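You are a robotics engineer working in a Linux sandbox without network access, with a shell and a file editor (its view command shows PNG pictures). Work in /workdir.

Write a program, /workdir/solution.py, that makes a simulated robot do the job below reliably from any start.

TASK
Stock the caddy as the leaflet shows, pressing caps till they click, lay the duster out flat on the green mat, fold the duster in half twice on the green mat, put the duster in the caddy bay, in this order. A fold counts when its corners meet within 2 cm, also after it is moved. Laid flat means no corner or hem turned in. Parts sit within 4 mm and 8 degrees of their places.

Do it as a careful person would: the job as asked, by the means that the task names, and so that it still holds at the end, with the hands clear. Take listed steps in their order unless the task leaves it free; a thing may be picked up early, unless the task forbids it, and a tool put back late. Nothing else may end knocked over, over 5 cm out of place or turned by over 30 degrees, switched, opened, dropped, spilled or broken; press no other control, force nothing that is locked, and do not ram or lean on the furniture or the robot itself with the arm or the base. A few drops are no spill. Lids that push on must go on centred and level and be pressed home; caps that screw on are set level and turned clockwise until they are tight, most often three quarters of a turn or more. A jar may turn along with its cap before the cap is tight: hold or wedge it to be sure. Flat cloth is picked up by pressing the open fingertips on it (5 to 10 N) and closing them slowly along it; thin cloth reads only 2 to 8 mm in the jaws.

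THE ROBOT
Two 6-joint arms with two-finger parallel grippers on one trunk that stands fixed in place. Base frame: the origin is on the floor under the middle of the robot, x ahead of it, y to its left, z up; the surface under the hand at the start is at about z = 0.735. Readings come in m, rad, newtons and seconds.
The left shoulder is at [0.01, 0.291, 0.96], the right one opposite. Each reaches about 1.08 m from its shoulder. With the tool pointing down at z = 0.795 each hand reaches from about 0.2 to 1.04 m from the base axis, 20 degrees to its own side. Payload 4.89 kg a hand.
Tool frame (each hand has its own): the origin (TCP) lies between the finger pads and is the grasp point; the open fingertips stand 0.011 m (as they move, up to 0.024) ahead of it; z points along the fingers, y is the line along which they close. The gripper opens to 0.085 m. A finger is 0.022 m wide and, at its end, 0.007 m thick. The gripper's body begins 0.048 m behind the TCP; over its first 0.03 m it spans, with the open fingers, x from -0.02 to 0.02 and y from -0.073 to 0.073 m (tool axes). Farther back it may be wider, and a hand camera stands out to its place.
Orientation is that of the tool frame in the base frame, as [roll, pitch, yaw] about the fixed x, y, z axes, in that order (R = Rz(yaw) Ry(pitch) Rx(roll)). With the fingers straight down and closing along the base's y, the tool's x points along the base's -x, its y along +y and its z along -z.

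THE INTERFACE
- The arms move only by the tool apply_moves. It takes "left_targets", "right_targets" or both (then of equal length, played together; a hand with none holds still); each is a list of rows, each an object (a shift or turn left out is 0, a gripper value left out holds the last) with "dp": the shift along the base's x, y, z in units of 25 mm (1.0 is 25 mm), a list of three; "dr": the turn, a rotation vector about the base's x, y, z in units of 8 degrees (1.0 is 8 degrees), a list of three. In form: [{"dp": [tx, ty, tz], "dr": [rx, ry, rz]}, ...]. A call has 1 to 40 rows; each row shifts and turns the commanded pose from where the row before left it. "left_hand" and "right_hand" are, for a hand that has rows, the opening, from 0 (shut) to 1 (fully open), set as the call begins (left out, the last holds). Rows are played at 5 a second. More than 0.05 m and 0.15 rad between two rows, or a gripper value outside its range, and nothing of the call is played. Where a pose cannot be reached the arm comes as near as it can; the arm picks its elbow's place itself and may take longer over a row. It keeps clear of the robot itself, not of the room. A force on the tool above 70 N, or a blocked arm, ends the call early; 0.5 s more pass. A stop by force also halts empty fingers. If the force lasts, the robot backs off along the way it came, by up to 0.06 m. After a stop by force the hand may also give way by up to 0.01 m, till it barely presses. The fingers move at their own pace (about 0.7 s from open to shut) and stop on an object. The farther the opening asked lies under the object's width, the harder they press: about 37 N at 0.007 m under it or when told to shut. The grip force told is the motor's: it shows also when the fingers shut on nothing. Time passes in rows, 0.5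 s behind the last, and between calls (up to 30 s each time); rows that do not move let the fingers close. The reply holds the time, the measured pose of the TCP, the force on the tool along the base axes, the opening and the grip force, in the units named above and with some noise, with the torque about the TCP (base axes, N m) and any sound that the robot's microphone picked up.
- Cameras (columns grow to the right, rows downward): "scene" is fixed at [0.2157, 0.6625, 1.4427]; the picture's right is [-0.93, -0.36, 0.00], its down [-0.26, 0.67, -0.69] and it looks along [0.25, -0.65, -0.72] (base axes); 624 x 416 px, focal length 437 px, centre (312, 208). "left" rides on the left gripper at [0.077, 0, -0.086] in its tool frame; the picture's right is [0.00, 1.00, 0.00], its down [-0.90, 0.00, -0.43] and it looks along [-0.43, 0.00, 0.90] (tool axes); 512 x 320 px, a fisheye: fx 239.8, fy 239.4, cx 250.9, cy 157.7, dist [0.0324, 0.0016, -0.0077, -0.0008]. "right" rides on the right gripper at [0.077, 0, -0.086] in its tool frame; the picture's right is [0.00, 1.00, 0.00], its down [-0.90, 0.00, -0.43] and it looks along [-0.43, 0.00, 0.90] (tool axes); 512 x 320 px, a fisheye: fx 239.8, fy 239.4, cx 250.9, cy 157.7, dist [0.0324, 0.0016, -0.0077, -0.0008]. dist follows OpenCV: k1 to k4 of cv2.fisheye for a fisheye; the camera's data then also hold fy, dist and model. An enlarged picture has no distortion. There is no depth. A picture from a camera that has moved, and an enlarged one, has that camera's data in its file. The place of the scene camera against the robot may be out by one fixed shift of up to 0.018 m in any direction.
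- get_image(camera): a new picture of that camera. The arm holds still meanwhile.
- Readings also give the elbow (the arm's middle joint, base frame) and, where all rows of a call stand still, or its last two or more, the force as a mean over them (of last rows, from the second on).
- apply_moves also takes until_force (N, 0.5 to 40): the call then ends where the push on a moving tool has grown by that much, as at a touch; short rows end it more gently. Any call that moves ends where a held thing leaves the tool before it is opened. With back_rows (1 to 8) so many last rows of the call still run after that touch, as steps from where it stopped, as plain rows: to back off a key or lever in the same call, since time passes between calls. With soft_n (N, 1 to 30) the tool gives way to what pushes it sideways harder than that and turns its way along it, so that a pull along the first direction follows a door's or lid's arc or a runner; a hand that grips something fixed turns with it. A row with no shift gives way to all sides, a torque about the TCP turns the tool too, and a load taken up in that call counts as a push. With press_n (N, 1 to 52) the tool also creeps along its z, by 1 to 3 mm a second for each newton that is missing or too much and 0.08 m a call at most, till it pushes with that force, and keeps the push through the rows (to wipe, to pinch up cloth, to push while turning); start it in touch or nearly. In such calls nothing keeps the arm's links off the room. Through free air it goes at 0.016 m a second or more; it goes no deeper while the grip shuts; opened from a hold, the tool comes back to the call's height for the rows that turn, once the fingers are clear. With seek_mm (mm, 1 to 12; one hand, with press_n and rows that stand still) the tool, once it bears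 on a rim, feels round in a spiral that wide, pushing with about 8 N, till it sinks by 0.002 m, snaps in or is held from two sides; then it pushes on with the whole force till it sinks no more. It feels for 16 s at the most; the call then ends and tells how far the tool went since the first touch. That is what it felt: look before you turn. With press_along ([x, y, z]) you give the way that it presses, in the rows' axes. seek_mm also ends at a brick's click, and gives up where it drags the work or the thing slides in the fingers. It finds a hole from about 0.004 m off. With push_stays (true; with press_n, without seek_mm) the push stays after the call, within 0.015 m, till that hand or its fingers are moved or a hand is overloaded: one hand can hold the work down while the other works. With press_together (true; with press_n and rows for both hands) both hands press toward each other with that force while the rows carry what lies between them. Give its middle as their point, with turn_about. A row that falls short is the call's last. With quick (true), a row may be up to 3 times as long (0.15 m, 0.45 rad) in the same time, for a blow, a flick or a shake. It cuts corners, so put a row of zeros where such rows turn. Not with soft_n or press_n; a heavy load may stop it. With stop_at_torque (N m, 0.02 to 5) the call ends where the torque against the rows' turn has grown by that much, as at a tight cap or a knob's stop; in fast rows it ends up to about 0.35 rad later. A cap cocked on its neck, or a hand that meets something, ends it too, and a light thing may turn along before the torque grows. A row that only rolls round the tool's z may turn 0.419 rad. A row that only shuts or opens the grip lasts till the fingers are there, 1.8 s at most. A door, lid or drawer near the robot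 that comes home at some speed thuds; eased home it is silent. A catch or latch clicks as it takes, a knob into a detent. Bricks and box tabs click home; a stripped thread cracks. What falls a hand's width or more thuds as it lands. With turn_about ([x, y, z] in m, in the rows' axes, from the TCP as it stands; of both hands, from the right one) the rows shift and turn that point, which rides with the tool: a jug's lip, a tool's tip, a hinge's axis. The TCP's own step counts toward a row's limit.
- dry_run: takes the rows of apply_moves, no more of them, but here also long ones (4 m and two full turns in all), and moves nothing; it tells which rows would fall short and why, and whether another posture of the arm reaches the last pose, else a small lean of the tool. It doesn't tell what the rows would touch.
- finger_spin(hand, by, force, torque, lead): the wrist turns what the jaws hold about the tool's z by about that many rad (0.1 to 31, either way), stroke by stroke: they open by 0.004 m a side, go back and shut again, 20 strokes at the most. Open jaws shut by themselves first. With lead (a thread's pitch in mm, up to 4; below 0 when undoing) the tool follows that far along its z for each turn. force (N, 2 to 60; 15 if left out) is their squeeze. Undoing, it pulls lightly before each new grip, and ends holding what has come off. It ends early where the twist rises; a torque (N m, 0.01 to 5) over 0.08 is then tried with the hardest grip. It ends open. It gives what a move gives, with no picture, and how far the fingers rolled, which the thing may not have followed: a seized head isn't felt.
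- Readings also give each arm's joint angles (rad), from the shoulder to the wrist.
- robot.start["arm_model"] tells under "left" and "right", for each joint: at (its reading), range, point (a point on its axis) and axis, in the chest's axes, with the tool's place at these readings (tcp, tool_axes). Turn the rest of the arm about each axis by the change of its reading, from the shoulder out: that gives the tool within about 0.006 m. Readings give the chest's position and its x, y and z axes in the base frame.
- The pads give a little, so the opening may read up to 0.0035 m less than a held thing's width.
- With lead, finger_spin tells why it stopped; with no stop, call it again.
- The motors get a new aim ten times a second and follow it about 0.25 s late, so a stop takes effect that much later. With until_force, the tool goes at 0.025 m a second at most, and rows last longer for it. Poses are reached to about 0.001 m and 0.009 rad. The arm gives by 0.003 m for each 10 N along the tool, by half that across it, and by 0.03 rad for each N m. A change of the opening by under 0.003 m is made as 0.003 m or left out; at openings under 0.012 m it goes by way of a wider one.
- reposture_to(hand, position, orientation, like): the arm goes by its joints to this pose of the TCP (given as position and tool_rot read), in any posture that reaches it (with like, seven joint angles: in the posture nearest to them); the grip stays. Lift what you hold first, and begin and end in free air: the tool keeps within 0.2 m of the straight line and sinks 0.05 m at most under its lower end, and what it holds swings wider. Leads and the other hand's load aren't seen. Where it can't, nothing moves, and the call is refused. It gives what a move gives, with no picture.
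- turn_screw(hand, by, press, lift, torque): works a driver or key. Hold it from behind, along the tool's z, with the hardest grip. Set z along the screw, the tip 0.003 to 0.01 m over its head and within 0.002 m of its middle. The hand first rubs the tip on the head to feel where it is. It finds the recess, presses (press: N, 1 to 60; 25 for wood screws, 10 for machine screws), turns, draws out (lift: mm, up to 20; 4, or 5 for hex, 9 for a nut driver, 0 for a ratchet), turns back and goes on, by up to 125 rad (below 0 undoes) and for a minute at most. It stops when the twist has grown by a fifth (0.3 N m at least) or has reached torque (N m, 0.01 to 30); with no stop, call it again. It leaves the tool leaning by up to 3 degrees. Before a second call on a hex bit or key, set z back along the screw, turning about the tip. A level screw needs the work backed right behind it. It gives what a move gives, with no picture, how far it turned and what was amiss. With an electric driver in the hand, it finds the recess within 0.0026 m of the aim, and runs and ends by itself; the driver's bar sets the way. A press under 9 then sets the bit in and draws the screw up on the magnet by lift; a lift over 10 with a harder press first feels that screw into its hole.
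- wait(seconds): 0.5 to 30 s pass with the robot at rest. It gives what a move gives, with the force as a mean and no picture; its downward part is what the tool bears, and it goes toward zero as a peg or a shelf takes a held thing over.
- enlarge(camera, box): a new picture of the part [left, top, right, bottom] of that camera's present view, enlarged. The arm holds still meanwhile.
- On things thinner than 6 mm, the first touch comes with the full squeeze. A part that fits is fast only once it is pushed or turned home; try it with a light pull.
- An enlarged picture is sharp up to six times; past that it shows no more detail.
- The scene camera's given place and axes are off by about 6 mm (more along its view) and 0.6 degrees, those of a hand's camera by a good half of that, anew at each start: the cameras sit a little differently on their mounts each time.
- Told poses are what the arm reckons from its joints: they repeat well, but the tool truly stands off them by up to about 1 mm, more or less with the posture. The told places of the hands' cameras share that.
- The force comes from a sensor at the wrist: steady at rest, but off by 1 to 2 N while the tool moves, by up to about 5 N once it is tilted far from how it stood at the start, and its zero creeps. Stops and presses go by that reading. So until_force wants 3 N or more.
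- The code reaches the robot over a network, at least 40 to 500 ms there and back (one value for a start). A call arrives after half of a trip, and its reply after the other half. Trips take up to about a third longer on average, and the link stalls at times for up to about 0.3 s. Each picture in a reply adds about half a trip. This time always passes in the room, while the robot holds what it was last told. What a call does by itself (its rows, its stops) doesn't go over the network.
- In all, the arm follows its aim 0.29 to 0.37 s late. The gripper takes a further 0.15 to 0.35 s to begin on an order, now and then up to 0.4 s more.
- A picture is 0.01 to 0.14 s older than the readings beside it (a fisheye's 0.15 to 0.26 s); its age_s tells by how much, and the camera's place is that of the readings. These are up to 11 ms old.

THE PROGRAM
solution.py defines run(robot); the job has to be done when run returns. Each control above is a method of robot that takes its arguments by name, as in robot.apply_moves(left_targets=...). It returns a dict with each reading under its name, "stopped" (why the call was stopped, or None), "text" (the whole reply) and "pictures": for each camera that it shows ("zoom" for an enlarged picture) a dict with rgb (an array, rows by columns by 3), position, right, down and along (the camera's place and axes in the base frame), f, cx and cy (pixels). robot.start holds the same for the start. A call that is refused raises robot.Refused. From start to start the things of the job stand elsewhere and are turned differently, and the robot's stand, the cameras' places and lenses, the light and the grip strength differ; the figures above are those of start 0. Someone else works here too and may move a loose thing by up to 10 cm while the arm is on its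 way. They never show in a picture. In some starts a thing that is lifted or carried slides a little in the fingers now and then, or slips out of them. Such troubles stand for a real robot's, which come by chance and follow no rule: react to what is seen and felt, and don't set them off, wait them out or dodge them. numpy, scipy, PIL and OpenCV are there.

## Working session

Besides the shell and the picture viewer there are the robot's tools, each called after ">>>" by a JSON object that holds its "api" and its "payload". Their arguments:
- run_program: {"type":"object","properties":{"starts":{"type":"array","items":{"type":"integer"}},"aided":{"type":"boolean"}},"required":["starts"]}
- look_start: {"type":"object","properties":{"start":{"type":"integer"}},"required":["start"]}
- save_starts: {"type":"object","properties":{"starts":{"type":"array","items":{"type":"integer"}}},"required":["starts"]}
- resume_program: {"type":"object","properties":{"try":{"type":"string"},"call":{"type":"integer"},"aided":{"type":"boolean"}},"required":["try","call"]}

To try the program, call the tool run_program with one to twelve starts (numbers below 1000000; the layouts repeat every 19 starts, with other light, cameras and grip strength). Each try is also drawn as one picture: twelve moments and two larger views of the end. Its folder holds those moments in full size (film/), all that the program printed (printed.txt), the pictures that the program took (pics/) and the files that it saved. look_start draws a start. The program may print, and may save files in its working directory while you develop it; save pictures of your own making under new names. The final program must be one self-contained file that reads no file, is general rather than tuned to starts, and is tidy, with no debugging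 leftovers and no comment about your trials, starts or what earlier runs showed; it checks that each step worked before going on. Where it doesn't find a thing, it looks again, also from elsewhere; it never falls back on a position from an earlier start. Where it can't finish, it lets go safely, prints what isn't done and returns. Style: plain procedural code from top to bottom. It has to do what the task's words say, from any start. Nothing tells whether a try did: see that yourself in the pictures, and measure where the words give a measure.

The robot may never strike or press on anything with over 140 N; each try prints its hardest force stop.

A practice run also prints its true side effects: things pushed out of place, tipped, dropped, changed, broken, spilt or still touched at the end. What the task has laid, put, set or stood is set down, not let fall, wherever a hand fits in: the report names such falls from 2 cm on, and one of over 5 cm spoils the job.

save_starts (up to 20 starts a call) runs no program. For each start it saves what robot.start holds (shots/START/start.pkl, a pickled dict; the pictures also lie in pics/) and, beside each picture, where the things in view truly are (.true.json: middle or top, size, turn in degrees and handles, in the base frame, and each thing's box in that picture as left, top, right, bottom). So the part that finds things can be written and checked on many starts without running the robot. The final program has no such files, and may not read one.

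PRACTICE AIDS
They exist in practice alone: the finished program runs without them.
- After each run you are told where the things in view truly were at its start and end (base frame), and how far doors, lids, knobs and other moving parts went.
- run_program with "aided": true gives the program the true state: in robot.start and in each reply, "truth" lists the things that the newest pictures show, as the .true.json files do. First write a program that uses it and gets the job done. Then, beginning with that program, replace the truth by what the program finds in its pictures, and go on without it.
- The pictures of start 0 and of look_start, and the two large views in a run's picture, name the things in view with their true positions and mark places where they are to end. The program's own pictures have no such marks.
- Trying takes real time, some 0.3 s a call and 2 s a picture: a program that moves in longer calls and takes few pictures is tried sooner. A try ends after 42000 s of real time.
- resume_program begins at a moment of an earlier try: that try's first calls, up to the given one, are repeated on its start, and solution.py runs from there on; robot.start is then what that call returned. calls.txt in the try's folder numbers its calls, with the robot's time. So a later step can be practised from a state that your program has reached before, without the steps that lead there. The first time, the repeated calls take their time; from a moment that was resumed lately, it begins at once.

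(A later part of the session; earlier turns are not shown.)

```bash
cd /workdir && sed -n 330,620p src/p2_parts.py
```

```text
    return lowness @ ndimage.map_coordinates(busy, ((corner - points)[:, :2] / 0.003).T, order=1, cval=0.2)


# ---------------------------------------------------------------- stocking the caddy

def grip_on(name, item, yaw, lean):
    if lies(item):
        return pose(point_of(item, PARTS[name]["waist"] * UP) + 0.015 * UP, yaw, lean)
    return pose(at_height(item["place"], floor_at(item["place"]) + PARTS[name]["grip"]), yaw, lean)


def way_to_grip(name, item, plan, opening):
    """The least crowded yaw that is in reach, with a lean where the upright hand does not get there."""
    easy = easy_yaw("right", item["place"])
    turns = np.arange(-2.2, 2.21, 0.2)
    if lies(item):
        turns = [turn for turn in wrap(bearing(item["axes"][:, 2]) - easy + np.array([0.0, np.pi])) if abs(turn) < 2.7]
    outward = unit(at_height(item["place"] - [0.06, -0.42, 0.0], 0.0)) * (1 if length(item["place"][:2]) > 0.6 else -1)
    for slant in (0.0, 0.25, 0.45):
        ways = [(easy + turn, slant * np.sign(heading(easy + turn) @ outward)) for turn in turns
                if lies(item) or not slant or abs(heading(easy + turn) @ outward) > 0.7]
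        ways.sort(key=lambda way: crowding(plan, grip_on(name, item, *way), opening) + 0.05 * abs(way[0] - easy))
        for way in ways[:6]:
            if reachable(*({"right": shifted(grip_on(name, item, *way), rise * UP)} for rise in (0.14, 0.07, 0.0))):
                return way
    raise RuntimeError(f"the {name} is out of reach")


def grasp(name, item, plan):
    """Close the right hand on the part from above and lift it; returns how it sits in the tool's axes."""
    part = PARTS[name]
    opening = min(OPEN, part["width"] + 0.026)
    yaw, lean = way_to_grip(name, item, plan, opening)
    move({"right": raised(grip_on(name, item, yaw, lean), 0.90)}, jaws={"right": opening})
    stay(["right"], 1)
    item = refit([look("right", middle_of(item), 0.13)], item)
    log("hover", name, round(item["likeness"], 2), "yaw", round(yaw, 1), lean, "crowd", round(crowding(plan, grip_on(name, item, yaw, lean), opening), 2))
    log_error(name, item)
    if item["likeness"] < 0.5:
        return None
    if lies(item):
        yaw += wrap(bearing(item["axes"][:, 2]) - yaw, np.pi)
    goal = grip_on(name, item, yaw, lean)
    move({"right": raised(goal, goal[2] + (0.9 - goal[2]) * 0.7)}, step=0.02)
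    there = not feel({"right": goal}, 5) and refit([look("right", middle_of(item), 0.12)], item)
    log("down", there and (round(there["likeness"], 2), ((there["place"] - item["place"]) * 1000).round(1)))
    if there and there["likeness"] > 0.45 and length(there["place"] - item["place"]) < 0.004:
        set_jaws({"right": part["width"] - 0.008})
        log("gripped", gap("right"), bot["now"]["right_grip_force"])
        if bot["now"]["right_grip_force"] > 4 and gap("right") < part["width"] + 0.004:
            start = here("right")
            axes = tool_axes(start)
            own = thing(item["shape"], (item["place"] - start[:3]) @ axes * [1, 0, 1], axes.T @ item["axes"])
            kept = move({"right": shifted(start, 0.02 * UP)}, {"right": shifted(start, 0.135 * UP)}, step=0.03)
            return own if kept else None
    set_jaws({"right": opening})
    move({"right": raised(here("right"), CLEAR)})
    return None


def in_hand(own, where=None):
    where = here("right") if where is None else where
    axes = tool_axes(where)
    return thing(own["shape"], where[:3] + axes @ own["place"], axes @ own["axes"])


def check_hold(name, own):
    """Look at what the hand holds; how it sits now, if it has clearly slid or swung between the pads."""
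    held, start = in_hand(own), here("right")
    axes = tool_axes(start)
    view = look("right", middle_of(held), 0.12)
    swing = [*np.cross(axes[:, 1], held["place"] - start[:3]) * 20, *axes[:, 1]]
    best, merit = held, likeness([view], held) + 0.04
    for freedoms, doubt in (([-SHIFT_Z], 0.0), ([-SHIFT_Z, swing], 0.08)):
        fitted = fit([view], held, freedoms, 10.0)
        log("hold", round(likeness([view], held), 2), round(likeness([view], fitted), 2), ((middle_of(fitted) - middle_of(held)) @ axes * 1000).round(1), np.degrees(Rotation.from_matrix(fitted["axes"] @ held["axes"].T).as_rotvec() @ axes[:, 1]).round(1), gap("right"))
        if likeness([view], fitted) - doubt > merit:
            best, merit = fitted, likeness([view], fitted)
    log_held(name, held)
    return thing(own["shape"], (best["place"] - start[:3]) @ axes, axes.T @ best["axes"])


def pose_to_set(own, point, yaw):
    """The pose at which the held part stands upright with its foot at the point."""
    axis = own["axes"][:, 2]
    where = pose([0.0, 0.0, 0.0], yaw, np.arctan2(-axis[0], -axis[2]))
    where[:3] = point - in_hand(own, where)["place"]
    return where


def release(width):
    set_jaws({"right": width + 0.016})
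    start = here("right")
    move({"right": shifted(start, 0.05 * UP)}, {"right": raised(start, CLEAR)}, step=0.03)


def clear_spots():
    """Free places, each with a yaw, for turning a part over; the freest first."""
    spots = []
    for centre in np.array([[0.50, -0.25, TABLE], [0.48, 0.12, TABLE]]):
        plan = clutter(look_from("right", centre, 0.58, 0.0, field=1.2), centre)
        for x in np.arange(-0.12, 0.16, 0.03):
            for y in np.arange(-0.15, 0.16, 0.03):
                for yaw in np.arange(-1.5, 2.0, 0.5):
                    spot = centre + [x, y, 0.025]
                    crowd = sum(crowding(plan, pose(spot, yaw, lean), width)
                                for lean, width in ((-0.8, 0.0), (0.0, OPEN), (0.8, 0.04)))
                    spots.append((crowd + 0.1 * length(spot - centre), spot, yaw))
        spots.sort(key=lambda entry: entry[0])
        log("spots", [(round(c, 2), p.round(2), y) for c, p, y in spots[:2]])
        if spots[0][0] < 0.05:
            break
    return [(spot, yaw) for _, spot, yaw in spots[:40]]


def stand_up(name, own, spots):
    """Set the held part down in a free place, grip it aslant and give it a quarter turn."""
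    part = PARTS[name]
    sense = -1 if own["axes"][0, 2] > 0.7 else 1

    def leaning(spot, yaw, lean):
        where = pose([0.0, 0.0, 0.0], yaw, sense * lean * np.pi / 4)
        where[:3] = spot - 0.015 * tool_axes(where)[:, 2]
        return {"right": where}

    for spot, yaw in spots:
        if reachable(leaning(spot + 0.15 * UP, yaw, 0), leaning(spot, yaw, -1), leaning(spot + 0.05 * UP, yaw, 1)):
            break
    else:
        raise RuntimeError(f"there is no room to turn the {name} over")
    if not move({"right": pose(at_height(spot, 0.90), yaw)}, {"right": pose(spot + 0.045 * UP, yaw)}):
        return spot
    feel({"right": pose(at_height(spot, TABLE + 0.02), yaw)}, 4)
    spot = at_height(spot, TABLE + max(0.018, part["width"] / 2 + 0.003))
    log("laid", spot.round(4), force("right"), sense)
    set_jaws({"right": part["width"] + 0.008})
    if not play(route([leaning(spot, yaw, -k / 4) for k in range(1, 5)], turn=0.1), until_force=10):
        set_jaws({"right": part["width"] - 0.008})
        log("regrip", gap("right"))
        aloft = at_height(spot, TABLE + part["waist"] + 0.025)
        if move(*(leaning(aloft, yaw, k / 2) for k in range(-2, 3)), turn=0.1):
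            feel(leaning(at_height(spot, TABLE + 0.008), yaw, 1), 4)
        log("stood", here("right")[2].round(4), force("right"))
    set_jaws({"right": part["width"] + 0.02})
    move({"right": shifted(here("right"), 0.06 * UP - 0.04 * tool_axes(here("right"))[:, 2])},
         {"right": pose(at_height(spot, CLEAR), yaw)}, step=0.03)
    return spot


def open_end_first(item):
    """The lying cap with its axis pointing away from the end that shows the dark bore."""
    middle, easy = middle_of(item), easy_yaw("right", item["place"])
    flipped = thing(item["shape"], 2 * middle - item["place"], spin(np.pi) @ item["axes"])
    best = (0.0, item)
    for facing, other in ((item, flipped), (flipped, item)):
        toward = bearing(facing["axes"][:, 2])
        if best[0] > 0.8 or not reachable({"right": viewpoint(middle, 0.3, easy, 0.6, toward)}):
            continue
        view = look_from("right", middle, 0.3, easy, 0.6, toward, 0.35)
        facing = refit([view], facing)
        disc = np.array([[[x, y, 0.0] for x in (-0.004, -0.002, 0.0, 0.002) for y in (-0.003, 0.0, 0.003)]])
        end, side = [np.median(sample(view["colour"], project(view, points)).max(-1))
                     for points in (point_of(facing, disc), middle + 0.013 * UP + disc)]
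        log("end", round(facing["likeness"], 2), round(end / side, 2))
        best = max(best, (facing["likeness"], facing if end < 0.52 * side else other), key=lambda entry: entry[0])
    return best[1]


def pick_up(name):
    """Get the part into the right hand, upright; returns how it sits there."""
    guess = None
    for _ in range(8):
        item, view = find(name, guess)
        guess = middle_of(item)
        plan = clutter(view, guess, item)
        if lies(item) and "onto" in PARTS[name]:
            item = open_end_first(item)
        spots = clear_spots() if lies(item) else None
        own = grasp(name, item, plan)
        if own and spots:
            guess = stand_up(name, own, spots)
        elif own:
            return own
    raise RuntimeError(f"the {name} can't be picked up")


def row_yaw():
    """A yaw at which the fingers close across the row of sockets."""
    easy = easy_yaw("right", bot["caddy"]["place"])
    return easy + wrap(bearing(bot["caddy"]["axes"][:, 1]) - easy, np.pi)


def hover_over_socket(name, own):
    """Carry the part over its socket and see where the caddy is now; False if the part is lost on the way."""
    for _ in range(3):
        start = here("right")
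        over = pose_to_set(own, at_height(socket_point(name), 0.875), row_yaw())
        if not move({"right": shifted(start, UP * max(0.0, over[2] - start[2]))}, {"right": over}, ease=0.3):
            return False
        stay(["right"], 1)
        if track_caddy():
            return True
        locate_caddy("right")
    raise RuntimeError("the caddy can't be made out")


def put_in(name, own):
    """Set the held part into its socket, or the held cap onto its part."""
    part = PARTS[name]
    seat = part.get("seat", 0.0)
    for aside in ((0.0, 0.0), (0.0, 0.0), (0.003, 0.0), (-0.003, 0.0), (0.0, 0.003), (0.0, -0.003)):
        own = hover_over_socket(name, own) and check_hold(name, own)
        if not own:
            return False
        log_caddy(name)
        goal = pose_to_set(own, socket_point(name, seat) + spin(row_yaw()) @ [*aside, 0.0], row_yaw())
        if not move({"right": shifted(goal, (part["lead"] + 0.012) * UP)}, step=0.03):
            return False
        feel({"right": shifted(goal, -0.004 * UP)}, 4)
        log("touch", ((here("right") - goal)[:3] * 1000).round(1), force("right"))
        for _ in range(5):
            before = here("right")[2]
            if before - goal[2] < 0.002 or gap("right") < 0.01:
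                break
            stay(["right"], 4, press_n=10, soft_n=1, press_along=[0.0, 0.0, -1.0])
            log("ease", ((here("right") - goal)[:3] * 1000).round(1), force("right"))
            if before - here("right")[2] < 0.0003:
                break
        if gap("right") < 0.01:
            return False
        if here("right")[2] - goal[2] < 0.45 * part["lead"]:
            release(part["width"])
            return True
    raise RuntimeError(f"the {name} won't go into its place")


def press_cap(name):
    """Push on the cap's top with the shut fingertips, harder each time, until it clicks."""
    top = pose(socket_point(name, PARTS[name]["seat"] + PARTS[name]["shape"][-1][1][:, 2].max() + 0.024), row_yaw())
    move({"right": shifted(top, 0.05 * UP)}, {"right": shifted(top, 0.014 * UP)}, jaws={"right": 0.006}, step=0.03)
    clicks = bot["clicks"]
    feel({"right": shifted(top, -0.006 * UP)}, 4)
    for newtons in (25, 35, 45, 52, 52):
        stay(["right"], 5, press_n=newtons)
        log("press", newtons, ((here("right") - top)[:3] * 1000).round(1), force("right"))
        if bot["clicks"] > clicks or here("right")[2] < top[2] - 0.005:
            break
    move({"right": shifted(here("right"), 0.05 * UP)}, step=0.03)


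def in_place(name):
    """Look across the row of sockets: does the part stand in its place?"""
    part = PARTS[name]
    easy = easy_yaw("right", bot["caddy"]["place"])
    across = easy + wrap(bearing(bot["caddy"]["axes"][:, 0]) - easy, np.pi)
    go_and_face("right", socket_point(name, 0.04), 0.30, across, 0.5)
    if not track_caddy():
        locate_caddy("right")
        go_and_face("right", socket_point(name, 0.04), 0.30, across, 0.5)
    expected = thing(part["shape"], socket_point(name, part.get("seat", 0.0)), bot["caddy"]["axes"])
    view = look("right", middle_of(expected), 0.14)
    seen = refit([view], expected)
    log("in place?", name, round(seen["likeness"], 2), ((seen["place"] - expected["place"]) * 1000).round(1))
    return seen["likeness"] > 0.5 and length(seen["place"] - expected["place"]) < 0.004


def stock_caddy():
    for name, part in PARTS.items():
        for _ in range(6):
            own = pick_up(name)
            clicks = bot["clicks"]
            if put_in(name, own) and in_place(name):
                break
        else:
            raise RuntimeError(f"the {name} is not in its place")
        if "onto" in part:
            press_cap(name)
            log("CLICKS", bot["clicks"] - clicks)
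        bot["stocked"].append(name)
        log_placed(name)
```

```bash
cd /workdir && cat src/p3_cloth.py
```

```text
# ---------------------------------------------------------------- seeing the mat and the duster

CLOTH = 0.296
MAT_TOP = 0.737
SCOOP_LEAN = 0.7


def mat_point(along, across, z=MAT_TOP):
    return at_height(bot["mat"]["centre"], z) + spin(bot["mat"]["yaw"]) @ [along, across, 0.0]


def locate_mat():
    for x, y in ((0.55, 0.22), (0.50, 0.05), (0.60, 0.40), (0.40, 0.22)):
        spot = np.array([x, y, MAT_TOP])
        for _ in range(2):
            colour, places = plan_view(look_from("left", spot, 0.55, field=1.15), spot, 0.36, MAT_TOP, 0.002)
            green = largest(ndimage.binary_opening(paint(colour, "mat"), iterations=3))
            log_picture("mat", colour * (1 - 0.5 * green[..., None]))
            if green.sum() < 5000:
                break
            centre, sides, angle = cv2.minAreaRect((places[green][:, :2] * 1000).astype(np.float32))
            spot = at_height(np.array(centre) / 1000, MAT_TOP)
            log("mat", spot.round(3), np.round(sides), round(angle, 1))
            if 385 < min(sides) and max(sides) < 440:
                handy = np.clip([0.52, 0.15, MAT_TOP], spot - [0.035, 0.03, 0.0], spot + [0.03, 0.0, 0.0])
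                bot["mat"] = {"middle": spot, "centre": handy, "yaw": wrap(np.radians(angle), np.pi / 2)}
                return
    raise RuntimeError("the green mat is not to be seen")


def duster_outline(view, centre, z=MAT_TOP + 0.002):
    """The duster's outline on a level plane, anticlockwise with a point every millimetre."""
    colour, places = plan_view(view, centre, 0.30, z)
    mask = ndimage.binary_fill_holes(largest(ndimage.binary_opening(paint(colour, "yellow"), iterations=2)))
    log_picture("plan", colour)
    if mask.sum() < 4000:
        return None
    cells = max(cv2.findContours(mask.astype(np.uint8), cv2.RETR_EXTERNAL, cv2.CHAIN_APPROX_NONE)[0], key=len)[:, 0]
    rim = ndimage.gaussian_filter1d(places[cells[:, 1], cells[:, 0], :2], 1.2, axis=0, mode="wrap")
    if area(rim) < 0:
        rim = rim[::-1]
    rim = np.vstack([rim, rim[:1]])
    run = np.concatenate([[0.0], np.cumsum(length(np.diff(rim, axis=0)))])
    marks = np.arange(0.0, run[-1], 0.001)
    return np.stack([np.interp(marks, run, rim[:, 0]), np.interp(marks, run, rim[:, 1])], -1)


def view_duster(spot, distance):
    """Look down on the duster, first at that spot and then all over the table; returns its outline."""
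    for lookout in [spot, *(mat_point(along, across) for across in (-0.33, 0.0, -0.6, 0.3) for along in (0.18, -0.12))]:
        for _ in range(3):
            hand = "left" if lookout[1] > mat_point(0.0, -0.2)[1] else "right"
            park(OTHER[hand])
            set_jaws({hand: OPEN})
            rim = duster_outline(look_from(hand, lookout, distance, field=0.95), lookout)
            log_truth("view", None)
            if rim is None:
                break
            middle = (rim.min(0) + rim.max(0)) / 2
            if np.abs(rim - lookout[:2]).max() < 0.42 * distance or length(middle - lookout[:2]) < 0.02:
                return rim
            lookout = at_height(middle, MAT_TOP)
    raise RuntimeError("the duster is not to be found")


def cross(a, b):
    return a[..., 0] * b[..., 1] - a[..., 1] * b[..., 0]


def area(rim):
    return cross(rim, np.roll(rim, -1, axis=0)).sum() / 2


def rim_at(rim, mark):
    return rim[mark % len(rim)]


def stretch_of(rim, first, last):
    return rim_at(rim, np.arange(first, first + (last - first) % len(rim) + 1))


def bulge(points):
    return np.abs(cross(unit(points[-1] - points[0]), points - points[0])).max()


def tip_at(rim, mark):
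    """A tip of the outline: its point, its two arms, the angle between them and the way that halves it."""
    back, ahead = (unit(rim_at(rim, mark + 42 * sense) - rim_at(rim, mark + 6 * sense)) for sense in (-1, 1))
    angle = (bearing(back) - bearing(ahead)) % (2 * np.pi)
    return {"mark": mark, "point": rim[mark], "back": back, "ahead": ahead, "angle": angle,
            "inward": heading(bearing(ahead) + angle / 2)[:2]}


def tips_of(rim, arm=28):
    before, after = unit(rim - np.roll(rim, arm, axis=0)), unit(np.roll(rim, -arm, axis=0) - rim)
    turn = np.arctan2(cross(before, after), (before * after).sum(-1))
    marks = np.flatnonzero((turn > 0.7) & (turn == ndimage.maximum_filter1d(turn, 2 * arm, mode="wrap")))
    return [tip_at(rim, mark) for mark in marks]


def likely_edges(rim):
    """Pairs of tips that may be the two ends of one hem, the likeliest first."""
    found = []
    for first in tips_of(rim):
        for last in tips_of(rim):
            span, along = length(last["point"] - first["point"]), unit(last["point"] - first["point"])
            skews = np.arccos(np.clip([first["ahead"] @ along, -last["back"] @ along], -1, 1))
            oddness = np.abs(np.array([first["angle"], last["angle"]]) - np.pi / 2)
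            if 0.17 < span < 0.32 and ((skews < 0.6) & (oddness < 0.35)).any() and skews.max() < 0.9:
                found.append((skews.sum() + oddness.sum() + 15 * abs(span - CLOTH) + 0.4 * along[1], first, last))
    found.sort(key=lambda entry: entry[0])
    log("edges", [(round(float(flaw), 2), a["point"].round(2).tolist(), b["point"].round(2).tolist()) for flaw, a, b in found])
    return [(first, last) for _, first, last in found if clear_of_caddy(first["point"]) and clear_of_caddy(last["point"])]


def four_corners(rim):
    """The marks of the outline's points nearest the corners of the rectangle round it, anticlockwise."""
    box = cv2.boxPoints(cv2.minAreaRect((rim * 1000).astype(np.float32))) / 1000.0
    if area(box) < 0:
        box = box[::-1]
    outward = unit(unit(box - np.roll(box, 1, axis=0)) + unit(box - np.roll(box, -1, axis=0)))
    return np.argmax(rim @ outward.T, axis=0)


def frame_of(rim):
    """Where the lines of the outline's four sides meet, anticlockwise."""
    marks = four_corners(rim)
    sides = [stretch_of(rim, a, b) for a, b in zip(marks, np.roll(marks, -1))]
    starts, ends = (np.array([side[k * len(side) // 6:(k + 2) * len(side) // 6 + 1].mean(0) for side in sides]) for k in (1, 3))
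    ways, last_ways = unit(ends - starts), np.roll(unit(ends - starts), 1, axis=0)
    return starts + ways * (cross(np.roll(starts, 1, axis=0) - starts, last_ways) / (cross(ways, last_ways) + 1e-9))[:, None]


def midline(rim, way):
    """Of the two lines that halve the duster, the one nearer that way: its start, its end and its direction."""
    frame = frame_of(rim)
    halves = np.array([at_height(point, MAT_TOP) for point in (frame + np.roll(frame, 1, axis=0)) / 2])
    ways = unit(halves - np.roll(halves, 2, axis=0))
    k = np.argmax(ways @ way)
    return halves[k - 2], halves[k], ways[k]


def folded(rim, folds):
    """Is this the outline of the duster with so many folds, its layers flush and no corner or hem turned in?"""
    frame = frame_of(rim)
    sides = np.sort(length(frame - np.roll(frame, 1, axis=0)))
    surplus = sides - CLOTH * np.repeat([0.5 if folds > 0 else 1.0, 0.5 if folds > 1 else 1.0], 2)
    lacks = length(rim[:, None] - frame).min(0)
    inside = np.array([cv2.pointPolygonTest(frame.astype(np.float32), point.tolist(), True) for point in rim[::4]])
    log("folded?", folds, "share", round(area(rim) / CLOTH ** 2, 2), *(((surplus * 1000).round(), (lacks * 1000).round(), round(inside.min() * 1000), round(inside.max() * 1000)) if abs(surplus).max() < 0.05 else ()))
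    return -0.015 < surplus.min() and surplus.max() < 0.016 and lacks.max() < 0.011 + 0.002 * folds and abs(inside).max() < 0.012


def on_mat(rim):
    return (np.abs((rim - bot["mat"]["middle"][:2]) @ spin(bot["mat"]["yaw"])[:2, :2]) < [0.212, 0.202]).all()


def on_caddy(points):
    """Level points in the caddy's own axes."""
    return (points[..., :2] - bot["caddy"]["place"][:2]) @ bot["caddy"]["axes"][:2, :2]


def clear_of_caddy(spot):
    """Is there room for a pinch at the spot, off the bay's walls and away from the parts?"""
    own = on_caddy(spot)
    return abs(np.abs(own).max() - 0.099) > 0.045 and length(SOCKETS[:, :2] - own).min() > 0.125


# ---------------------------------------------------------------- pinching and laying

def holds_cloth(hand):
    return 0.0006 < gap(hand) < 0.02


def pinch(goals, opening=0.04):
    """Press the open fingertips on the cloth at these poses, close them along it by steps, and shut them clear of the table."""
    hands = sorted(goals, reverse=True)
    stops = within_reach({h: raised(goals[h], 0.90) for h in hands}, goals, level_pads=True)
    if not stops:
        return False
    move(*stops, jaws={h: opening for h in hands})
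    for hand in hands:
        feel({hand: raised(here(hand), 0.752)}, 3)
    for width in np.linspace(opening, 0.01, 5):
        stay(hands, 2 if width == opening else 1, {h: width for h in hands}, press_n=5)
    move({h: shifted(here(h), 0.004 * UP) for h in hands})
    set_jaws({h: 0.0 for h in hands})
    log("pinched", hands, [gap(h) for h in hands], [float(round(here(h)[2], 4)) for h in hands])
    return all(holds_cloth(h) for h in hands)


def scoop(hand, edge, inward, layers, push=0.007):
    """Take all layers by their edge: one pad pushes against it on the mat and lifts it, and the other closes on it."""
    wide, floor = 0.055 if layers < 4 else 0.07, 0.0
    slant = (0.0004 + 0.002 * layers) / wide
    yaw = grip_across(edge, inward, 0.0)[3]

    def pad_at(reach, height, lean, opening=wide):
        where = pose([0.0, 0.0, 0.0], yaw, lean, bearing(inward))
        across = np.sin(lean) * UP + np.cos(lean) * inward
        ahead = (0.024 - 0.013 * (opening / OPEN) ** 2.7) * tool_axes(where)[:, 2]
        return {hand: shifted(where, edge + reach * inward + (floor + height) * UP + opening / 2 * across - ahead)}

    approach = pad_at(-0.015, 0.15, slant), pad_at(-0.015, 0.012, slant)
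    if not reachable(*approach, pad_at(push + 0.012, 0.013, SCOOP_LEAN, 0.0)):
        return False
    move(*approach, jaws={hand: wide})
    for _ in range(3):
        feel(pad_at(-0.015, -0.006, slant), 3)
        if here(hand)[2] < pad_at(0.0, 0.004, slant)[hand][2]:
            break
    else:
        return False
    floor = here(hand)[2] - pad_at(0.0, 0.0, slant)[hand][2]
    play(route([pad_at(push, 0.0, slant)], step=0.004), press_n=3)
    play(route([pad_at(push + 0.006, 0.006, slant), pad_at(push + 0.011, 0.011, SCOOP_LEAN / 2),
                pad_at(push + 0.012, 0.013, SCOOP_LEAN)], step=0.003, turn=0.09))
    log_peek(hand)
    for opening in np.linspace(wide, 0.0, 5)[1:]:
        play(route([pad_at(push + 0.012, 0.013, SCOOP_LEAN, opening)]), {hand: opening})
    stay([hand], 2)
    log("scooped", hand, layers, round(floor, 4), gap(hand))
    return holds_cloth(hand) and (layers == 1 or gap(hand) > 0.0017)


def let_go():
    """Open the hands that are down at the cloth and draw them off it, back along the fingers and then up."""
    hands = [hand for hand in SIDE if here(hand)[2] < 0.85 or holds_cloth(hand)]
    if hands:
        set_jaws({hand: max(0.016, gap(hand) + 0.008) for hand in hands})
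        away = {hand: shifted(here(hand), [*(-0.055 * here(hand)[4:]), 0.015]) for hand in hands}
        play(route([away, {hand: shifted(away[hand], 0.06 * UP) for hand in hands}], step=0.012))
        move({hand: raised(here(hand), max(0.92, here(hand)[2])) for hand in hands}, jaws={hand: 0.04 for hand in hands})


def set_down():
    """Lower the duster onto the mat if a hand still holds it up, and let go."""
    high = [hand for hand in SIDE if holds_cloth(hand) and fingertips(here(hand))[2] > MAT_TOP + 0.04]
    if len(high) == 1 and not holds_cloth(OTHER[high[0]]):
        park(OTHER[high[0]])
    if high:
        middle = np.mean([fingertips(here(hand)) for hand in high], axis=0)
        goals = mat_point(-0.08, 0.0, min(middle[2], MAT_TOP + 0.25)), mat_point(0.07, 0.0, MAT_TOP + 0.03)
        carry(*({hand: shifted(here(hand), goal - middle) for hand in high} for goal in goals), step=0.02)
    let_go()


def grip_across(spot, way, liked, z=0.772):
    """The pose for a pinch at the spot, with the fingers closing along that way and a yaw near the liked one."""
    return pose(at_height(spot, z), liked + wrap(bearing(way) + np.pi / 2 - liked, np.pi))


def stretch():
    """Draw the hands apart until the cloth between them is just taut; returns the span between the fingertips."""
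    left, right = here("left"), here("right")
    way = unit(left[:3] - right[:3])
    feel({"left": shifted(left, way * (0.45 - length(left[:3] - right[:3])))}, 4)
    span = length(fingertips(here("left")) - fingertips(here("right"))) - 0.006
    log("span", round(span, 3), force("left"), force("right"), gap("left"), gap("right"))
    return span


def pair_poses(along, height, span, yaws, lean, tip=0.42):
    """Both hands side by side over the mat, leaning in toward each other and, by tip, back."""
    return {hand: on_tips(mat_point(along, side * span / 2, MAT_TOP + height), yaws[hand],
                          spin(bot["mat"]["yaw"]) @ [-tip, -side * lean, 0.0]) for hand, side in SIDE.items()}


def carry(*stops, **pace):
    """Move what the hands hold through the goals; False if they are out of reach or it slips."""
    stops = within_reach(*stops)
    return bool(stops) and move(*stops, **pace)


def lay_out(twists=(0.0, 0.0), scooped=False):
    """Both hands hold the duster: lift it, pull it taut and draw it out over the mat from near to far.

    The left hand has turned by the twists when the duster hangs and when it lies, the right one the other way."""
    left, right = here("left"), here("right")
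    apart = fingertips(left) - fingertips(right)
    span, lean, end = (CLOTH - 0.012, SCOOP_LEAN, 0.135) if scooped else (length(apart) - 0.01, 0.42, 0.125)
    turn = wrap(bot["mat"]["yaw"] + np.pi / 2 - bearing(apart))
    hanging, lying = ({"left": left[3] + turn + twist, "right": right[3] + turn - twist} for twist in twists)
    if not carry({h: shifted(here(h), 0.05 * UP) for h in SIDE}, pair_poses(-0.10, 0.33, span, hanging, lean, 0.2),
                 step=0.03, ease=0.5):
        return
    if not scooped:
        span = stretch()
    log_truth("stretched", "left")
    if holds_cloth("left") and holds_cloth("right") and carry(pair_poses(-0.22, 0.30, span, hanging, lean), step=0.025, ease=1.0):
        stay(list(SIDE), 3)
        tip = 0.15 if scooped else 0.42
        carry(pair_poses(-0.12, 0.225, span, hanging, lean), pair_poses(end - 0.05, 0.045, span, lying, lean, tip),
              pair_poses(end, 0.016, span, lying, lean, tip), step=0.02)


def trail_out(yaw):
    """Lower the hanging duster while drawing it across the mat; returns the way in which its lowest tip trails."""
    way = unit(mat_point(0.35, 0.94) - mat_point(0.0, 0.0))
    start = here("right")
    for back in (0.0, 0.05, 0.10):
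        top, middle, low = (on_tips(mat_point(0.0, 0.0, MAT_TOP + height) + (run - back) * way, yaw, lean * way)
                            for run, height, lean in ((0.12, 0.385, 0.7), (-0.15, 0.255, 0.5), (-0.24, 0.17, 0.4)))
        risen = pose(at_height(0.7 * start + 0.3 * top, 1.20), (start[3] + yaw) / 2, 0.5, bearing(top[:3] - shoulder("right")))
        stops = within_reach(*({"right": where} for where in (shifted(start, 0.12 * UP), risen, top, middle, low)))
        if stops:
            break
    if stops and move(*stops[:3], step=0.035, ease=0.8):
        stay(["right"], 3)
        log_truth("hangs", "right")
        if move(*stops[3:], step=0.02):
            return way
    return None


def take_trailing_hem():
    """Trail the duster over the mat until a corner shows at its end; the left hand pinches the hem near that."""
    centre = mat_point(0.0, -0.03)
    first = here("right")[3]
    sense = 1 if first < easy_yaw("right", centre) else -1
    for turn in (0.0, 1.4):
        move({"left": parked("left")}, jaws={"left": OPEN})
        way = trail_out(first + sense * turn)
        rim = None if way is None else duster_outline(look_from("left", centre, 0.42, -0.9, field=0.9), centre)
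        log_truth("trails", "right")
        if rim is None:
            return False
        end = np.argmax(rim @ way[:2])
        hems = [(bulge(hem) + 0.02 * abs(tip["angle"] - np.pi / 2) - 0.1 * hem[-1] @ way[:2], tip["mark"] + 55 * side)
                for tip in tips_of(rim) if (rim[end] - tip["point"]) @ way[:2] < 0.015 and abs(tip["angle"] - np.pi / 2) < 0.35
                for side in (-1, 1) for hem in [rim_at(rim, tip["mark"] + side * np.arange(4, 58))] if bulge(hem) < 0.004]
        log("hems", len(hems))
        if hems:
            break
    hem = tip_at(rim, min(hems)[1] % len(rim) if hems else end)
    spot = hem["point"] + 0.017 * hem["inward"]
    return (clear_of_caddy(spot) and length(spot - here("right")[:2]) > 0.13
            and pinch({"left": grip_across(spot, hem["inward"], -0.6, 0.785)}))


def open_by_trailing(rim, tries):
    """Hang the duster up by one of its tips, and take it again near the corner that hangs lowest."""
    middle = rim.mean(0)
    tips = sorted(tips_of(rim), key=lambda tip: 0.06 * abs(tip["angle"] - np.pi / 2) - length(tip["point"] - middle)
                  + 0.3 * length(tip["point"] - shoulder("right")[:2]))
    outer = [(tip["point"] + 0.02 * tip["inward"], tip["inward"]) for tip in tips]
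    inner = [(point + share * (middle - point), middle - point) for share in (0.7, 0.35) for point in rim[::60]]
    spots = [entry for group, count in ((outer, 2), (inner, 1)) for entry in
             [(spot, way) for spot, way in group if clear_of_caddy(spot) and length(spot - shoulder("right")[:2]) < 0.90][:count]]
    park("left")
    if spots:
        spot, way = spots[tries % len(spots)]
        if pinch({"right": grip_across(spot, way, easy_yaw("right", spot), 0.81)}) and take_trailing_hem():
            lay_out()
    elif clear_of_caddy(middle):
        park("right")
        if pinch({"left": grip_across(middle, heading(tries), easy_yaw("left", middle), 0.81)}):
            carry({"left": shifted(here("left"), 0.25 * UP)}, step=0.03)


def lay_by_corners(rim, tries):
    """Where the near hem lies clean, take the duster up by the very edge of its ends and lay it out, turned over."""
    ahead = heading(bot["mat"]["yaw"])
    near, _, along = midline(rim, ahead)
    frame = frame_of(rim)
    corners = sorted(frame[np.argsort(length(frame - near[:2]))[:2]], key=lambda corner: corner[1])
    leftward = at_height(unit(corners[1] - corners[0]), 0.0)
    if (abs(length(corners[1] - corners[0]) - CLOTH) > 0.018 or abs(leftward @ along) > 0.2 or along @ ahead < 0.85
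            or max(length(rim - corner).min() for corner in corners) > 0.012):
        return False
    park("left")
    log("corner lay")
    if all(scoop(hand, at_height(corner, MAT_TOP) + 0.012 * along, -SIDE[hand] * leftward, 1, 0.007 + 0.003 * (tries % 2))
           for hand, corner in zip(("right", "left"), corners)):
        lay_out((np.pi / 2, 2.5), scooped=True)
    return True


def lay_by_edge(first, last):
    """Pinch the duster at both ends of a hem and lay it out; False if the hands can't get at them."""
    along = unit(last["point"] - first["point"])
    turns_over = along @ heading(1.2)[:2] < 0
    tips = dict(zip(SIDE, (first, last) if turns_over else (last, first)))
    facing = bearing(tips["left"]["point"] - tips["right"]["point"]) - np.pi / 2
    twists = (np.pi / 4, np.pi / 2) if turns_over else (-np.pi / 4, 0.0)
    grips = {hand: grip_across(tip["point"] + 0.019 * tip["inward"], tip["inward"],
                               facing - SIDE[hand] * (np.pi / 2 + twists[0])) for hand, tip in tips.items()}
    if (length(grips["left"][:2] - grips["right"][:2]) < 0.16
            or not within_reach({h: raised(grips[h], 0.90) for h in SIDE}, grips, level_pads=True)):
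        return False
    log("edge lay", "flip" if turns_over else "same")
    if pinch(grips, 0.046):
        lay_out(twists)
    return True


def spread(rim, tries):
    """One step toward a duster that lies flat; a way that has been tried three times running gives place to a coarser one."""
    share = area(rim) / CLOTH ** 2
    worn = bot["lays"][-1] if len(bot["lays"]) > 2 and len(set(bot["lays"][-3:])) == 1 else None
    if share > 0.7 and worn != "corners" and lay_by_corners(rim, tries):
        bot["lays"].append("corners")
    elif share > (0.8 if worn == "edge" else 0.3) and any(lay_by_edge(*edge) for edge in likely_edges(rim)):
        bot["lays"].append("edge")
    else:
        bot["lays"].append("trailing")
        open_by_trailing(rim, 0 if bot["lays"][-2:-1] != ["trailing"] or share > 0.3 else tries)
```

```bash
cd /workdir && cat src/p4_fold.py src/p5_run.py src/dev_head.py src/x_head.py src/m_x.py build.py lg.sh show.sh
```

```text
# ---------------------------------------------------------------- folding and packing

def fold_once(rim, tries):
    """Pinch the middles of the near and far hems, lift until the halves hang together, and draw them out to the right."""
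    ahead = heading(bot["mat"]["yaw"])
    rightward = np.cross(ahead, UP)
    near, far, along = midline(rim, ahead)
    inset = 0.02 + 0.005 * (tries % 2)
    if not pinch({"left": pose(far - inset * along + 0.036 * UP, bearing(along) - np.pi),
                  "right": pose(near + inset * along + 0.036 * UP, bearing(along))}):
        return
    grips = {hand: here(hand) for hand in SIDE}
    crests = {hand: fingertips(grips[hand]) - 0.018 * tool_axes(grips[hand])[:, 2] for hand in SIDE}
    middle = (crests["left"] + crests["right"]) / 2
    swing = wrap(bearing(ahead) - bearing(along))

    def held(across, height, tip):
        turn = Rotation.from_rotvec(tip * ahead) * Rotation.from_rotvec(swing * UP)
        return {hand: carried(grips[hand], middle, mat_point(0.0, across, MAT_TOP + height), turn.as_rotvec()) for hand in SIDE}

    if carry({hand: shifted(grips[hand], 0.15 * UP) for hand in SIDE}, held(0.07, 0.175, 0.0), held(0.06, 0.15, 0.0),
             held(0.0, 0.11, 0.15), held(-0.092, 0.035, 0.5), held(-0.10, 0.025, 0.5), step=0.012):
        slip_off(list(SIDE), 0.04 * rightward)


def slip_off(hands, run):
    """Open the fingers and draw them off a fold level, which tips it over flat."""
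    set_jaws({hand: gap(hand) + 0.012 for hand in hands})
    away = {hand: shifted(here(hand), run + 0.004 * UP) for hand in hands}
    play(route([away, {hand: shifted(away[hand], 0.06 * UP) for hand in hands}], step=0.012))
    move({hand: raised(here(hand), 0.92) for hand in hands}, jaws={hand: 0.025 for hand in hands})


def fold_again(rim, tries):
    """Take both corners of the strip's near end and turn that end over onto the far one."""
    ahead = heading(bot["mat"]["yaw"])
    along = midline(rim, ahead)[2]
    leftward = np.cross(UP, along)
    corners = sorted((at_height(corner, MAT_TOP) for corner in frame_of(rim)), key=lambda corner: corner @ leftward)
    sides = {hand: sorted(pair, key=lambda corner: corner @ along) for hand, pair in (("right", corners[:2]), ("left", corners[2:]))}
    inset, push = ((0.02, 0.005), (0.012, 0.008), (0.028, 0.011))[tries % 3]
    park("left")
    if not all(scoop(hand, near + inset * along, -SIDE[hand] * leftward, 2, push) for hand, (near, _) in sides.items()):
        return
    log_truth("scooped", "left")

    def turned_over(share, height, roll):
        return {hand: on_tips((1 - share) * (near + inset * along) + share * (far - (inset + 0.004) * along)
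                              - 0.009 * SIDE[hand] * leftward + height * UP, bearing(along) + SIDE[hand] * roll,
                              -SIDE[hand] * leftward * SCOOP_LEAN * (0.94 + 3 * height)) for hand, (near, far) in sides.items()}

    for roll in (2.6, 2.4, 2.2, 2.0):
        stops = [turned_over(0.05, 0.04, 0.4), turned_over(0.25, 0.085, 1.2), turned_over(0.5, 0.115, 1.7),
                 turned_over(0.8, 0.07, min(roll, 2.3)), turned_over(1.0, 0.03, roll), turned_over(1.0, 0.02, roll)]
        if reachable(*stops):
            if not move(*stops, step=0.015):
                move(*stops[:2][::-1], turned_over(0.0, 0.016, 0.0), step=0.015)
            log_truth("placed", "left")
            return


def drag_into_bay(rim, tries):
    """Take the packet by its closed corner and draw it over a corner of the bay, along the bay's diagonal."""
    park("left")
    clear_mat()
    frame = frame_of(rim)
    corner = frame[np.argmax(frame @ heading(bot["mat"]["yaw"] - 2.1)[:2])]
    inward = at_height(unit(frame.mean(0) - corner), 0.0)
    corner = at_height(corner, MAT_TOP) + inward * ((rim - corner) @ inward[:2]).min()
    if not scoop("right", corner, inward, 4, 0.005 + 0.003 * (tries % 3)):
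        return
    bay, sockets = at_height(bot["caddy"]["place"], MAT_TOP), bearing(bot["caddy"]["axes"][:, 0])
    way = max((heading(sockets + turn) for turn in (-np.pi / 4, np.pi / 4)), key=lambda way: way @ (bay - corner))
    grip = here("right")
    yaw = grip[3] + wrap(bearing(way) - bearing(-inward))
    if carry(*({"right": where} for where in (
            on_tips(corner + 0.05 * UP, grip[3], grip[4:]), on_tips(bay - 0.17 * way + 0.055 * UP, yaw, -SCOOP_LEAN * way),
            on_tips(bay - 0.05 * way + 0.055 * UP, yaw, -0.4 * way), on_tips(bay + 0.06 * way + 0.05 * UP, yaw, 0.2 * heading(sockets)),
            on_tips(bay + 0.092 * way + 0.034 * UP, yaw, 0.2 * heading(sockets)))), step=0.012):
        log_peek("right")
        slip_off(["right"], 0.015 * way)


def pack_duster():
    """Look at the duster, do the step that its state calls for, and so on until it lies folded in the bay."""
    steps = (spread, fold_once, fold_again, drag_into_bay)
    stage, tries, spot = 0, 0, mat_point(0.18, -0.33)
    for _ in range(45):
        rim = view_duster(spot, 0.42 if stage else 0.55)
        if stage == 3 and np.abs(on_caddy(rim)).max() < 0.106 and folded(rim, 2):
            return
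        reached = next((k for k in (min(stage + 1, 3), stage, 1) if k and folded(rim, k - 1) and on_mat(rim)), 0)
        stage, tries = (reached, 0) if reached != stage else (stage, tries + 1)
        if tries > 3:
            stage = 0
        log("STAGE", stage, tries)
        try:
            steps[stage](rim, tries)
        except RuntimeError as trouble:
            print("trying again:", trouble)
            log("TROUBLE", traceback.format_exc()[-400:])
        set_down()
        spot = (mat_point(0.0, 0.0), mat_point(0.0, -0.03), mat_point(0.06, -0.03), bot["caddy"]["place"])[stage]
    raise RuntimeError("the duster won't come right")


# ---------------------------------------------------------------- moving the caddy

def see_caddy():
    go_and_face("right", bot["caddy"]["place"], 0.40, easy_yaw("right", bot["caddy"]["place"]))
    return track_caddy()


def carry_caddy(goal):
    """Take the caddy by a side wall, lift it a little and set it down as the goal stands."""
    caddy, pivot = bot["caddy"], np.array([0.025, 0.0, 0.0])
    facing = bearing(caddy["axes"][:, 0])
    turn = wrap(bearing(goal["axes"][:, 0]) - facing)
    start, end = point_of(caddy, pivot), at_height(point_of(goal, pivot), TABLE)
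    easy = easy_yaw("right", (start + end) / 2) - turn / 2
    for side, (along, about) in [(side, way) for way in ((0.04, 0.0), (-0.01, np.pi)) for side in (1, -1)]:
        grip = pose(point_of(caddy, np.array([along, side * 0.0985, 0.034])), easy + wrap(facing + about - easy))
        stops = [{"right": carried(grip, start, start + min(1.0, 1.5 * share) * (end - start) + 0.012 * UP, share * turn * UP)}
                 for share in np.linspace(0.0, 1.0, 7)]
        if reachable({"right": raised(grip, 0.90)}, *stops):
            break
    else:
        raise RuntimeError("the caddy is out of reach")
    move({"right": raised(grip, 0.90)}, {"right": shifted(grip, 0.03 * UP)}, jaws={"right": 0.016})
    feel({"right": grip}, 5)
    log("wall", side, along, round(turn, 2), (here("right") - grip)[:3].round(4), force("right"))
    if here("right")[2] < grip[2] + 0.008:
        set_jaws({"right": 0.0})
        log("wall gap", gap("right"), force("right"), bot["now"]["right_wrist_torque"])
        if gap("right") > 0.002 and move(stops[0], step=0.004):
            log_caddy_state()
            if not play(route(stops[1:], step=0.005, turn=0.04), until_force=15):
                bot["caddy"] = dict(goal, place=at_height(goal["place"], caddy["place"][2]))
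            log_caddy_state()
            feel({"right": shifted(here("right"), -0.014 * UP)}, 8, 0.002)
    set_jaws({"right": 0.016})
    move({"right": shifted(here("right"), 0.04 * UP)}, step=0.015)
    move({"right": raised(here("right"), CLEAR)})


def clear_mat():
    """Stand the caddy to the right of the mat, with a free corner of the bay toward it."""
    for _ in range(5):
        if not see_caddy():
            locate_caddy("right")
        facing = bearing(bot["caddy"]["axes"][:, 0])
        angle = min(bot["mat"]["yaw"] + np.radians([-60, -160]), key=lambda angle: abs(wrap(angle - facing)))
        place = bot["mat"]["middle"] + spin(bot["mat"]["yaw"]) @ [-0.075, -0.44, 0.0] - 0.025 * heading(angle)
        if length((place - bot["caddy"]["place"])[:2]) < 0.025 and abs(wrap(angle - facing)) < 0.2:
            return
        carry_caddy(thing(CADDY, place, spin(angle)))
    raise RuntimeError("the caddy can't be moved off the mat")


def put_caddy_back(home):
    for _ in range(3):
        if not see_caddy():
            return
        turn = wrap(bearing(home["axes"][:, 0]) - bearing(bot["caddy"]["axes"][:, 0]))
        if length((home["place"] - bot["caddy"]["place"])[:2]) < 0.025 and abs(turn) < 0.25:
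            return
        carry_caddy(home)
# ---------------------------------------------------------------- the job

def do_job():
    park("left", "right")
    calibrate("left")
    locate_mat()
    park("left")
    calibrate("right")
    home = bot["caddy"]
    stock_caddy()
    clear_mat()
    pack_duster()
    put_caddy_back(home)
    park("left", "right")
import os, time, pickle, traceback
_log = open("log.txt", "a"); _t0 = time.time(); _n = [0]
def log(*a): print(f"[{bot['now']['t']:.0f} w{time.time()-_t0:.0f} c{_n[0]}]", *a, file=_log, flush=True)
def log_picture(name, colour): cv2.imwrite(f"{name}_{_n[0]:03d}.png", np.clip(colour, 0, 255).astype(np.uint8)[..., ::-1])
TAG = [""]
def log_view(view):
    d = {k: v for k, v in view.items() if k not in ("rgb", "colour")}
    d["png"] = cv2.imencode(".png", view["rgb"])[1]; d["tag"] = TAG[0]; d["truth"] = dict(TRUTH); d["now"] = {k: v for k, v in bot["now"].items() if k.startswith(("left_", "right_"))}
    d["mount"] = dict(bot["mount"]); d["balance"] = dict(bot["balance"])
    os.makedirs("views", exist_ok=True); pickle.dump(d, open(f"views/{_n[0]:03d}.pkl", "wb"))
TRUTH = {}
def log_truth(tag, hand):
    if not TRUTH: return
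    if hand: bot["robot"].get_image(camera="scene")
    d = TRUTH.get("duster")
    if d:
        k = np.array(d["own_corners"])
        log(" T", tag, d["lies_open"], d["top_z"], np.round((k - (here(hand)[:3] if hand else 0)) * 1000).astype(int).tolist())
TN = {'bottle':'cleaner bottle','tube':'swab tube','brush':'dusting brush','blower':'air blower'}
def log_error(name, item):
    t = TRUTH.get(TN.get(name, name))
    if t: log(" T err", ((middle_of(item) - t["centre"]) * 1000).round(1), t["tilt"])
def log_caddy(name):
    t = TRUTH.get("caddy bay")
    if t: log(" T caddy", ((bot["caddy"]["place"] - t["top"]) * 1000).round(1)[:2], np.degrees(wrap(bearing(bot["caddy"]["axes"][:, 0]) - np.radians(t["yaw"] + 90))).round(1))
def log_held(name, held):
    t = TRUTH.get(TN.get(name, name))
    if t: log(" T held", ((np.array(t["centre"]) - middle_of(held)) @ tool_axes(here("right")) * 1000).round(1), t["tilt"])
def log_placed(name):
    if not TRUTH: return
    bot["robot"].get_image(camera="right"); t = TRUTH.get(TN.get(name, name))
    log(" T placed", name, ((np.array(t["centre"]) - socket_point(name)) @ bot["caddy"]["axes"] * 1000).round(1), t["tilt"])
def startno(): return int(os.getcwd().split("start")[-1].split("_")[0])
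class Spy:
    def __init__(s, r):
        s.r = r; s.start = r.start; s.Refused = r.Refused; s.seen(r.start)
    def seen(s, got):
        for t in got.get("truth") or []: TRUTH[t["name"]] = t
    def __getattr__(s, name):
        def call(**k):
            got = getattr(s.r, name)(**k); _n[0] += 1; s.seen(got)
            if got.get("stopped") and "as was asked" not in got["stopped"]: log("STOP", got["stopped"][:260])
            if name == "dry_run":
                if "every row" not in got["text"]: log("DRY", got["text"][:140])
            elif name not in ("enlarge", "get_image"):
                for l in got["text"].split("\n"):
                    if not l.startswith(("t:", "left_", "right_", "chest", "stopped", "left joints allow", "right joints allow", "stops so far")): log("TXT", l[:220])
            return got
        return call
def begin(robot):
    robot = Spy(robot)
    lens = {h: robot.start["pictures"].get(h) or robot.get_image(camera=h)["pictures"][h] for h in SIDE}
    bot.update(robot=robot, now=robot.start if "left_position" in robot.start else robot.r.wait(seconds=0.5), lens=lens,
               survey=[], lays=[], clicks=0, stocked=[], mount={h: np.zeros(6) for h in SIDE}, balance={h: np.ones(3, np.float32) for h in SIDE})
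    return robot
def log_stop(attempt):
    if attempt >= bot.get("most", 99): raise RuntimeError("enough")
PEEK = [False]
def log_peek(hand, size=0.12):
    if PEEK[0]: log_picture("peek", np.rot90(look(hand, fingertips(here(hand)), size)["rgb"], 2))
def log_caddy_state():
    if not TRUTH: return
    bot["robot"].get_image(camera="right"); t = TRUTH["cleaning caddy"]
    log(" T caddy", t["centre"], t["yaw"], t.get("tilt"), gap("right"), force("right"), bot["now"]["right_wrist_torque"])
CAL = {18: ([0.00311, 0.00152, -0.00999, 0.00363, 0.00712, -0.0039], [0.968, 1, 1.053], [0.653, 0.187], 87.2),
       0: ([-0.00022, 0.00058, -0.00804, -2e-05, -0.00046, 0.00359], [0.983, 1, 1.019], [0.457, 0.171], 3.8),
       6: ([-0.0035, -0.00146, 0.00242, 0.00205, -0.00036, 0.00177], [0.957, 1, 1.013], [0.49, 0.339], 6.3)}
def setup(robot):
    robot = begin(robot); robot.get_image(camera="scene")
    mount, balance, spot, angle = CAL[startno()]
    bot["mount"]["left"] = np.array(mount); bot["balance"]["left"] = np.array(balance, np.float32)
    spot = at_height(spot, MAT_TOP)
    bot["mat"] = {"middle": spot, "centre": np.clip([0.52, 0.15, MAT_TOP], spot - [0.035, 0.03, 0.0], spot + [0.03, 0.0, 0.0]), "yaw": wrap(np.radians(angle), np.pi / 2)}
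    t = TRUTH["caddy bay"]; bot["caddy"] = thing(CADDY, at_height(t["top"], TABLE), spin(np.radians(t["yaw"] + 90)))
    return robot
def side_shot(name):
    c = np.array(TRUTH["duster"]["centre"]); p = bot["robot"].get_image(camera="scene")["pictures"]["scene"]
    u, v = project(dict(p, origin=p["position"], axes=np.array([p["right"], p["down"], p["along"]]).T), c)
    u, v = np.clip(u, 110, 514), np.clip(v, 90, 326)
    log_picture(name, bot["robot"].enlarge(camera="scene", box=[float(u - 110), float(v - 90), float(u + 110), float(v + 90)])["pictures"]["zoom"]["rgb"])
def peek(spot, toward, name="peek"):
    v = look_from("left", at_height(spot, 0.75), 0.26, toward, 0.9, field=0.8); log_picture(name, v["rgb"])
def runno(): return int(os.path.basename(os.getcwd())[:3])
def spread_log(tag=""):
    k = np.array(TRUTH["duster"]["own_corners"]); d = length(k[:, None] - k[None])
    log(" SPREAD", tag, round(d.max() * 1000), [round(d[i, (i + 1) % 4] * 1000) for i in range(4)], np.round((k - k.mean(0)) * 1000).astype(int).tolist())
def run(robot):
    robot = setup(robot); PEEK[0] = True
    try:
        for k in range(2):
            rim = view_duster(mat_point(0, 0), 0.55); folded(rim, 0)
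            log(lay_by_corners(rim, k)); set_down()
        rim = view_duster(mat_point(0, 0), 0.55); folded(rim, 0)
    except Exception:
        log(traceback.format_exc()[-600:])
import sys,os,re
parts=[f for f in ('p1_base','p2_parts','p3_cloth','p4_fold','p5_run') if os.path.exists(f'src/{f}.py')]
s='\n\n'.join(open(f'src/{f}.py').read() for f in parts)
if sys.argv[1]=='final':
    s=''.join(l for l in s.splitlines(True) if not re.match(r'\s*log(_\w+)?\(',l))
else:
    s+='\n\n'+open('src/dev_head.py').read()+open('src/x_head.py').read()+'\n'+open(sys.argv[2]).read()
compile(s,'solution.py','exec'); open('solution.py','w').write(s)
#!/bin/bash
# lg.sh RUNGLOB PATTERN [maxlines]
for d in runs/$1*; do echo "== $d"; grep -E "$2" $d/log.txt | sed -E 's/np.False_/U/g; s/np.True_/L/g; s/np.float(64|32)//g; s/array//g; s/ +/ /g; s/\[ /[/g; s/ \]/]/g; s/^\[([0-9]+) w[0-9]+ (c[0-9]+)\]/\2/' | cut -c1-${W:-170} | tail -${3:-60}; done
#!/bin/bash
# show.sh cols scale RUN... : peeks and last plan of each run
c=$1; s=$2; shift 2; f=""
for r in "$@"; do f="$f $(ls runs/$r*/peek*.png 2>/dev/null) $(ls runs/$r*/plan*.png | tail -1)"; done
python3 mont.py v/b.png $c $s $f
```

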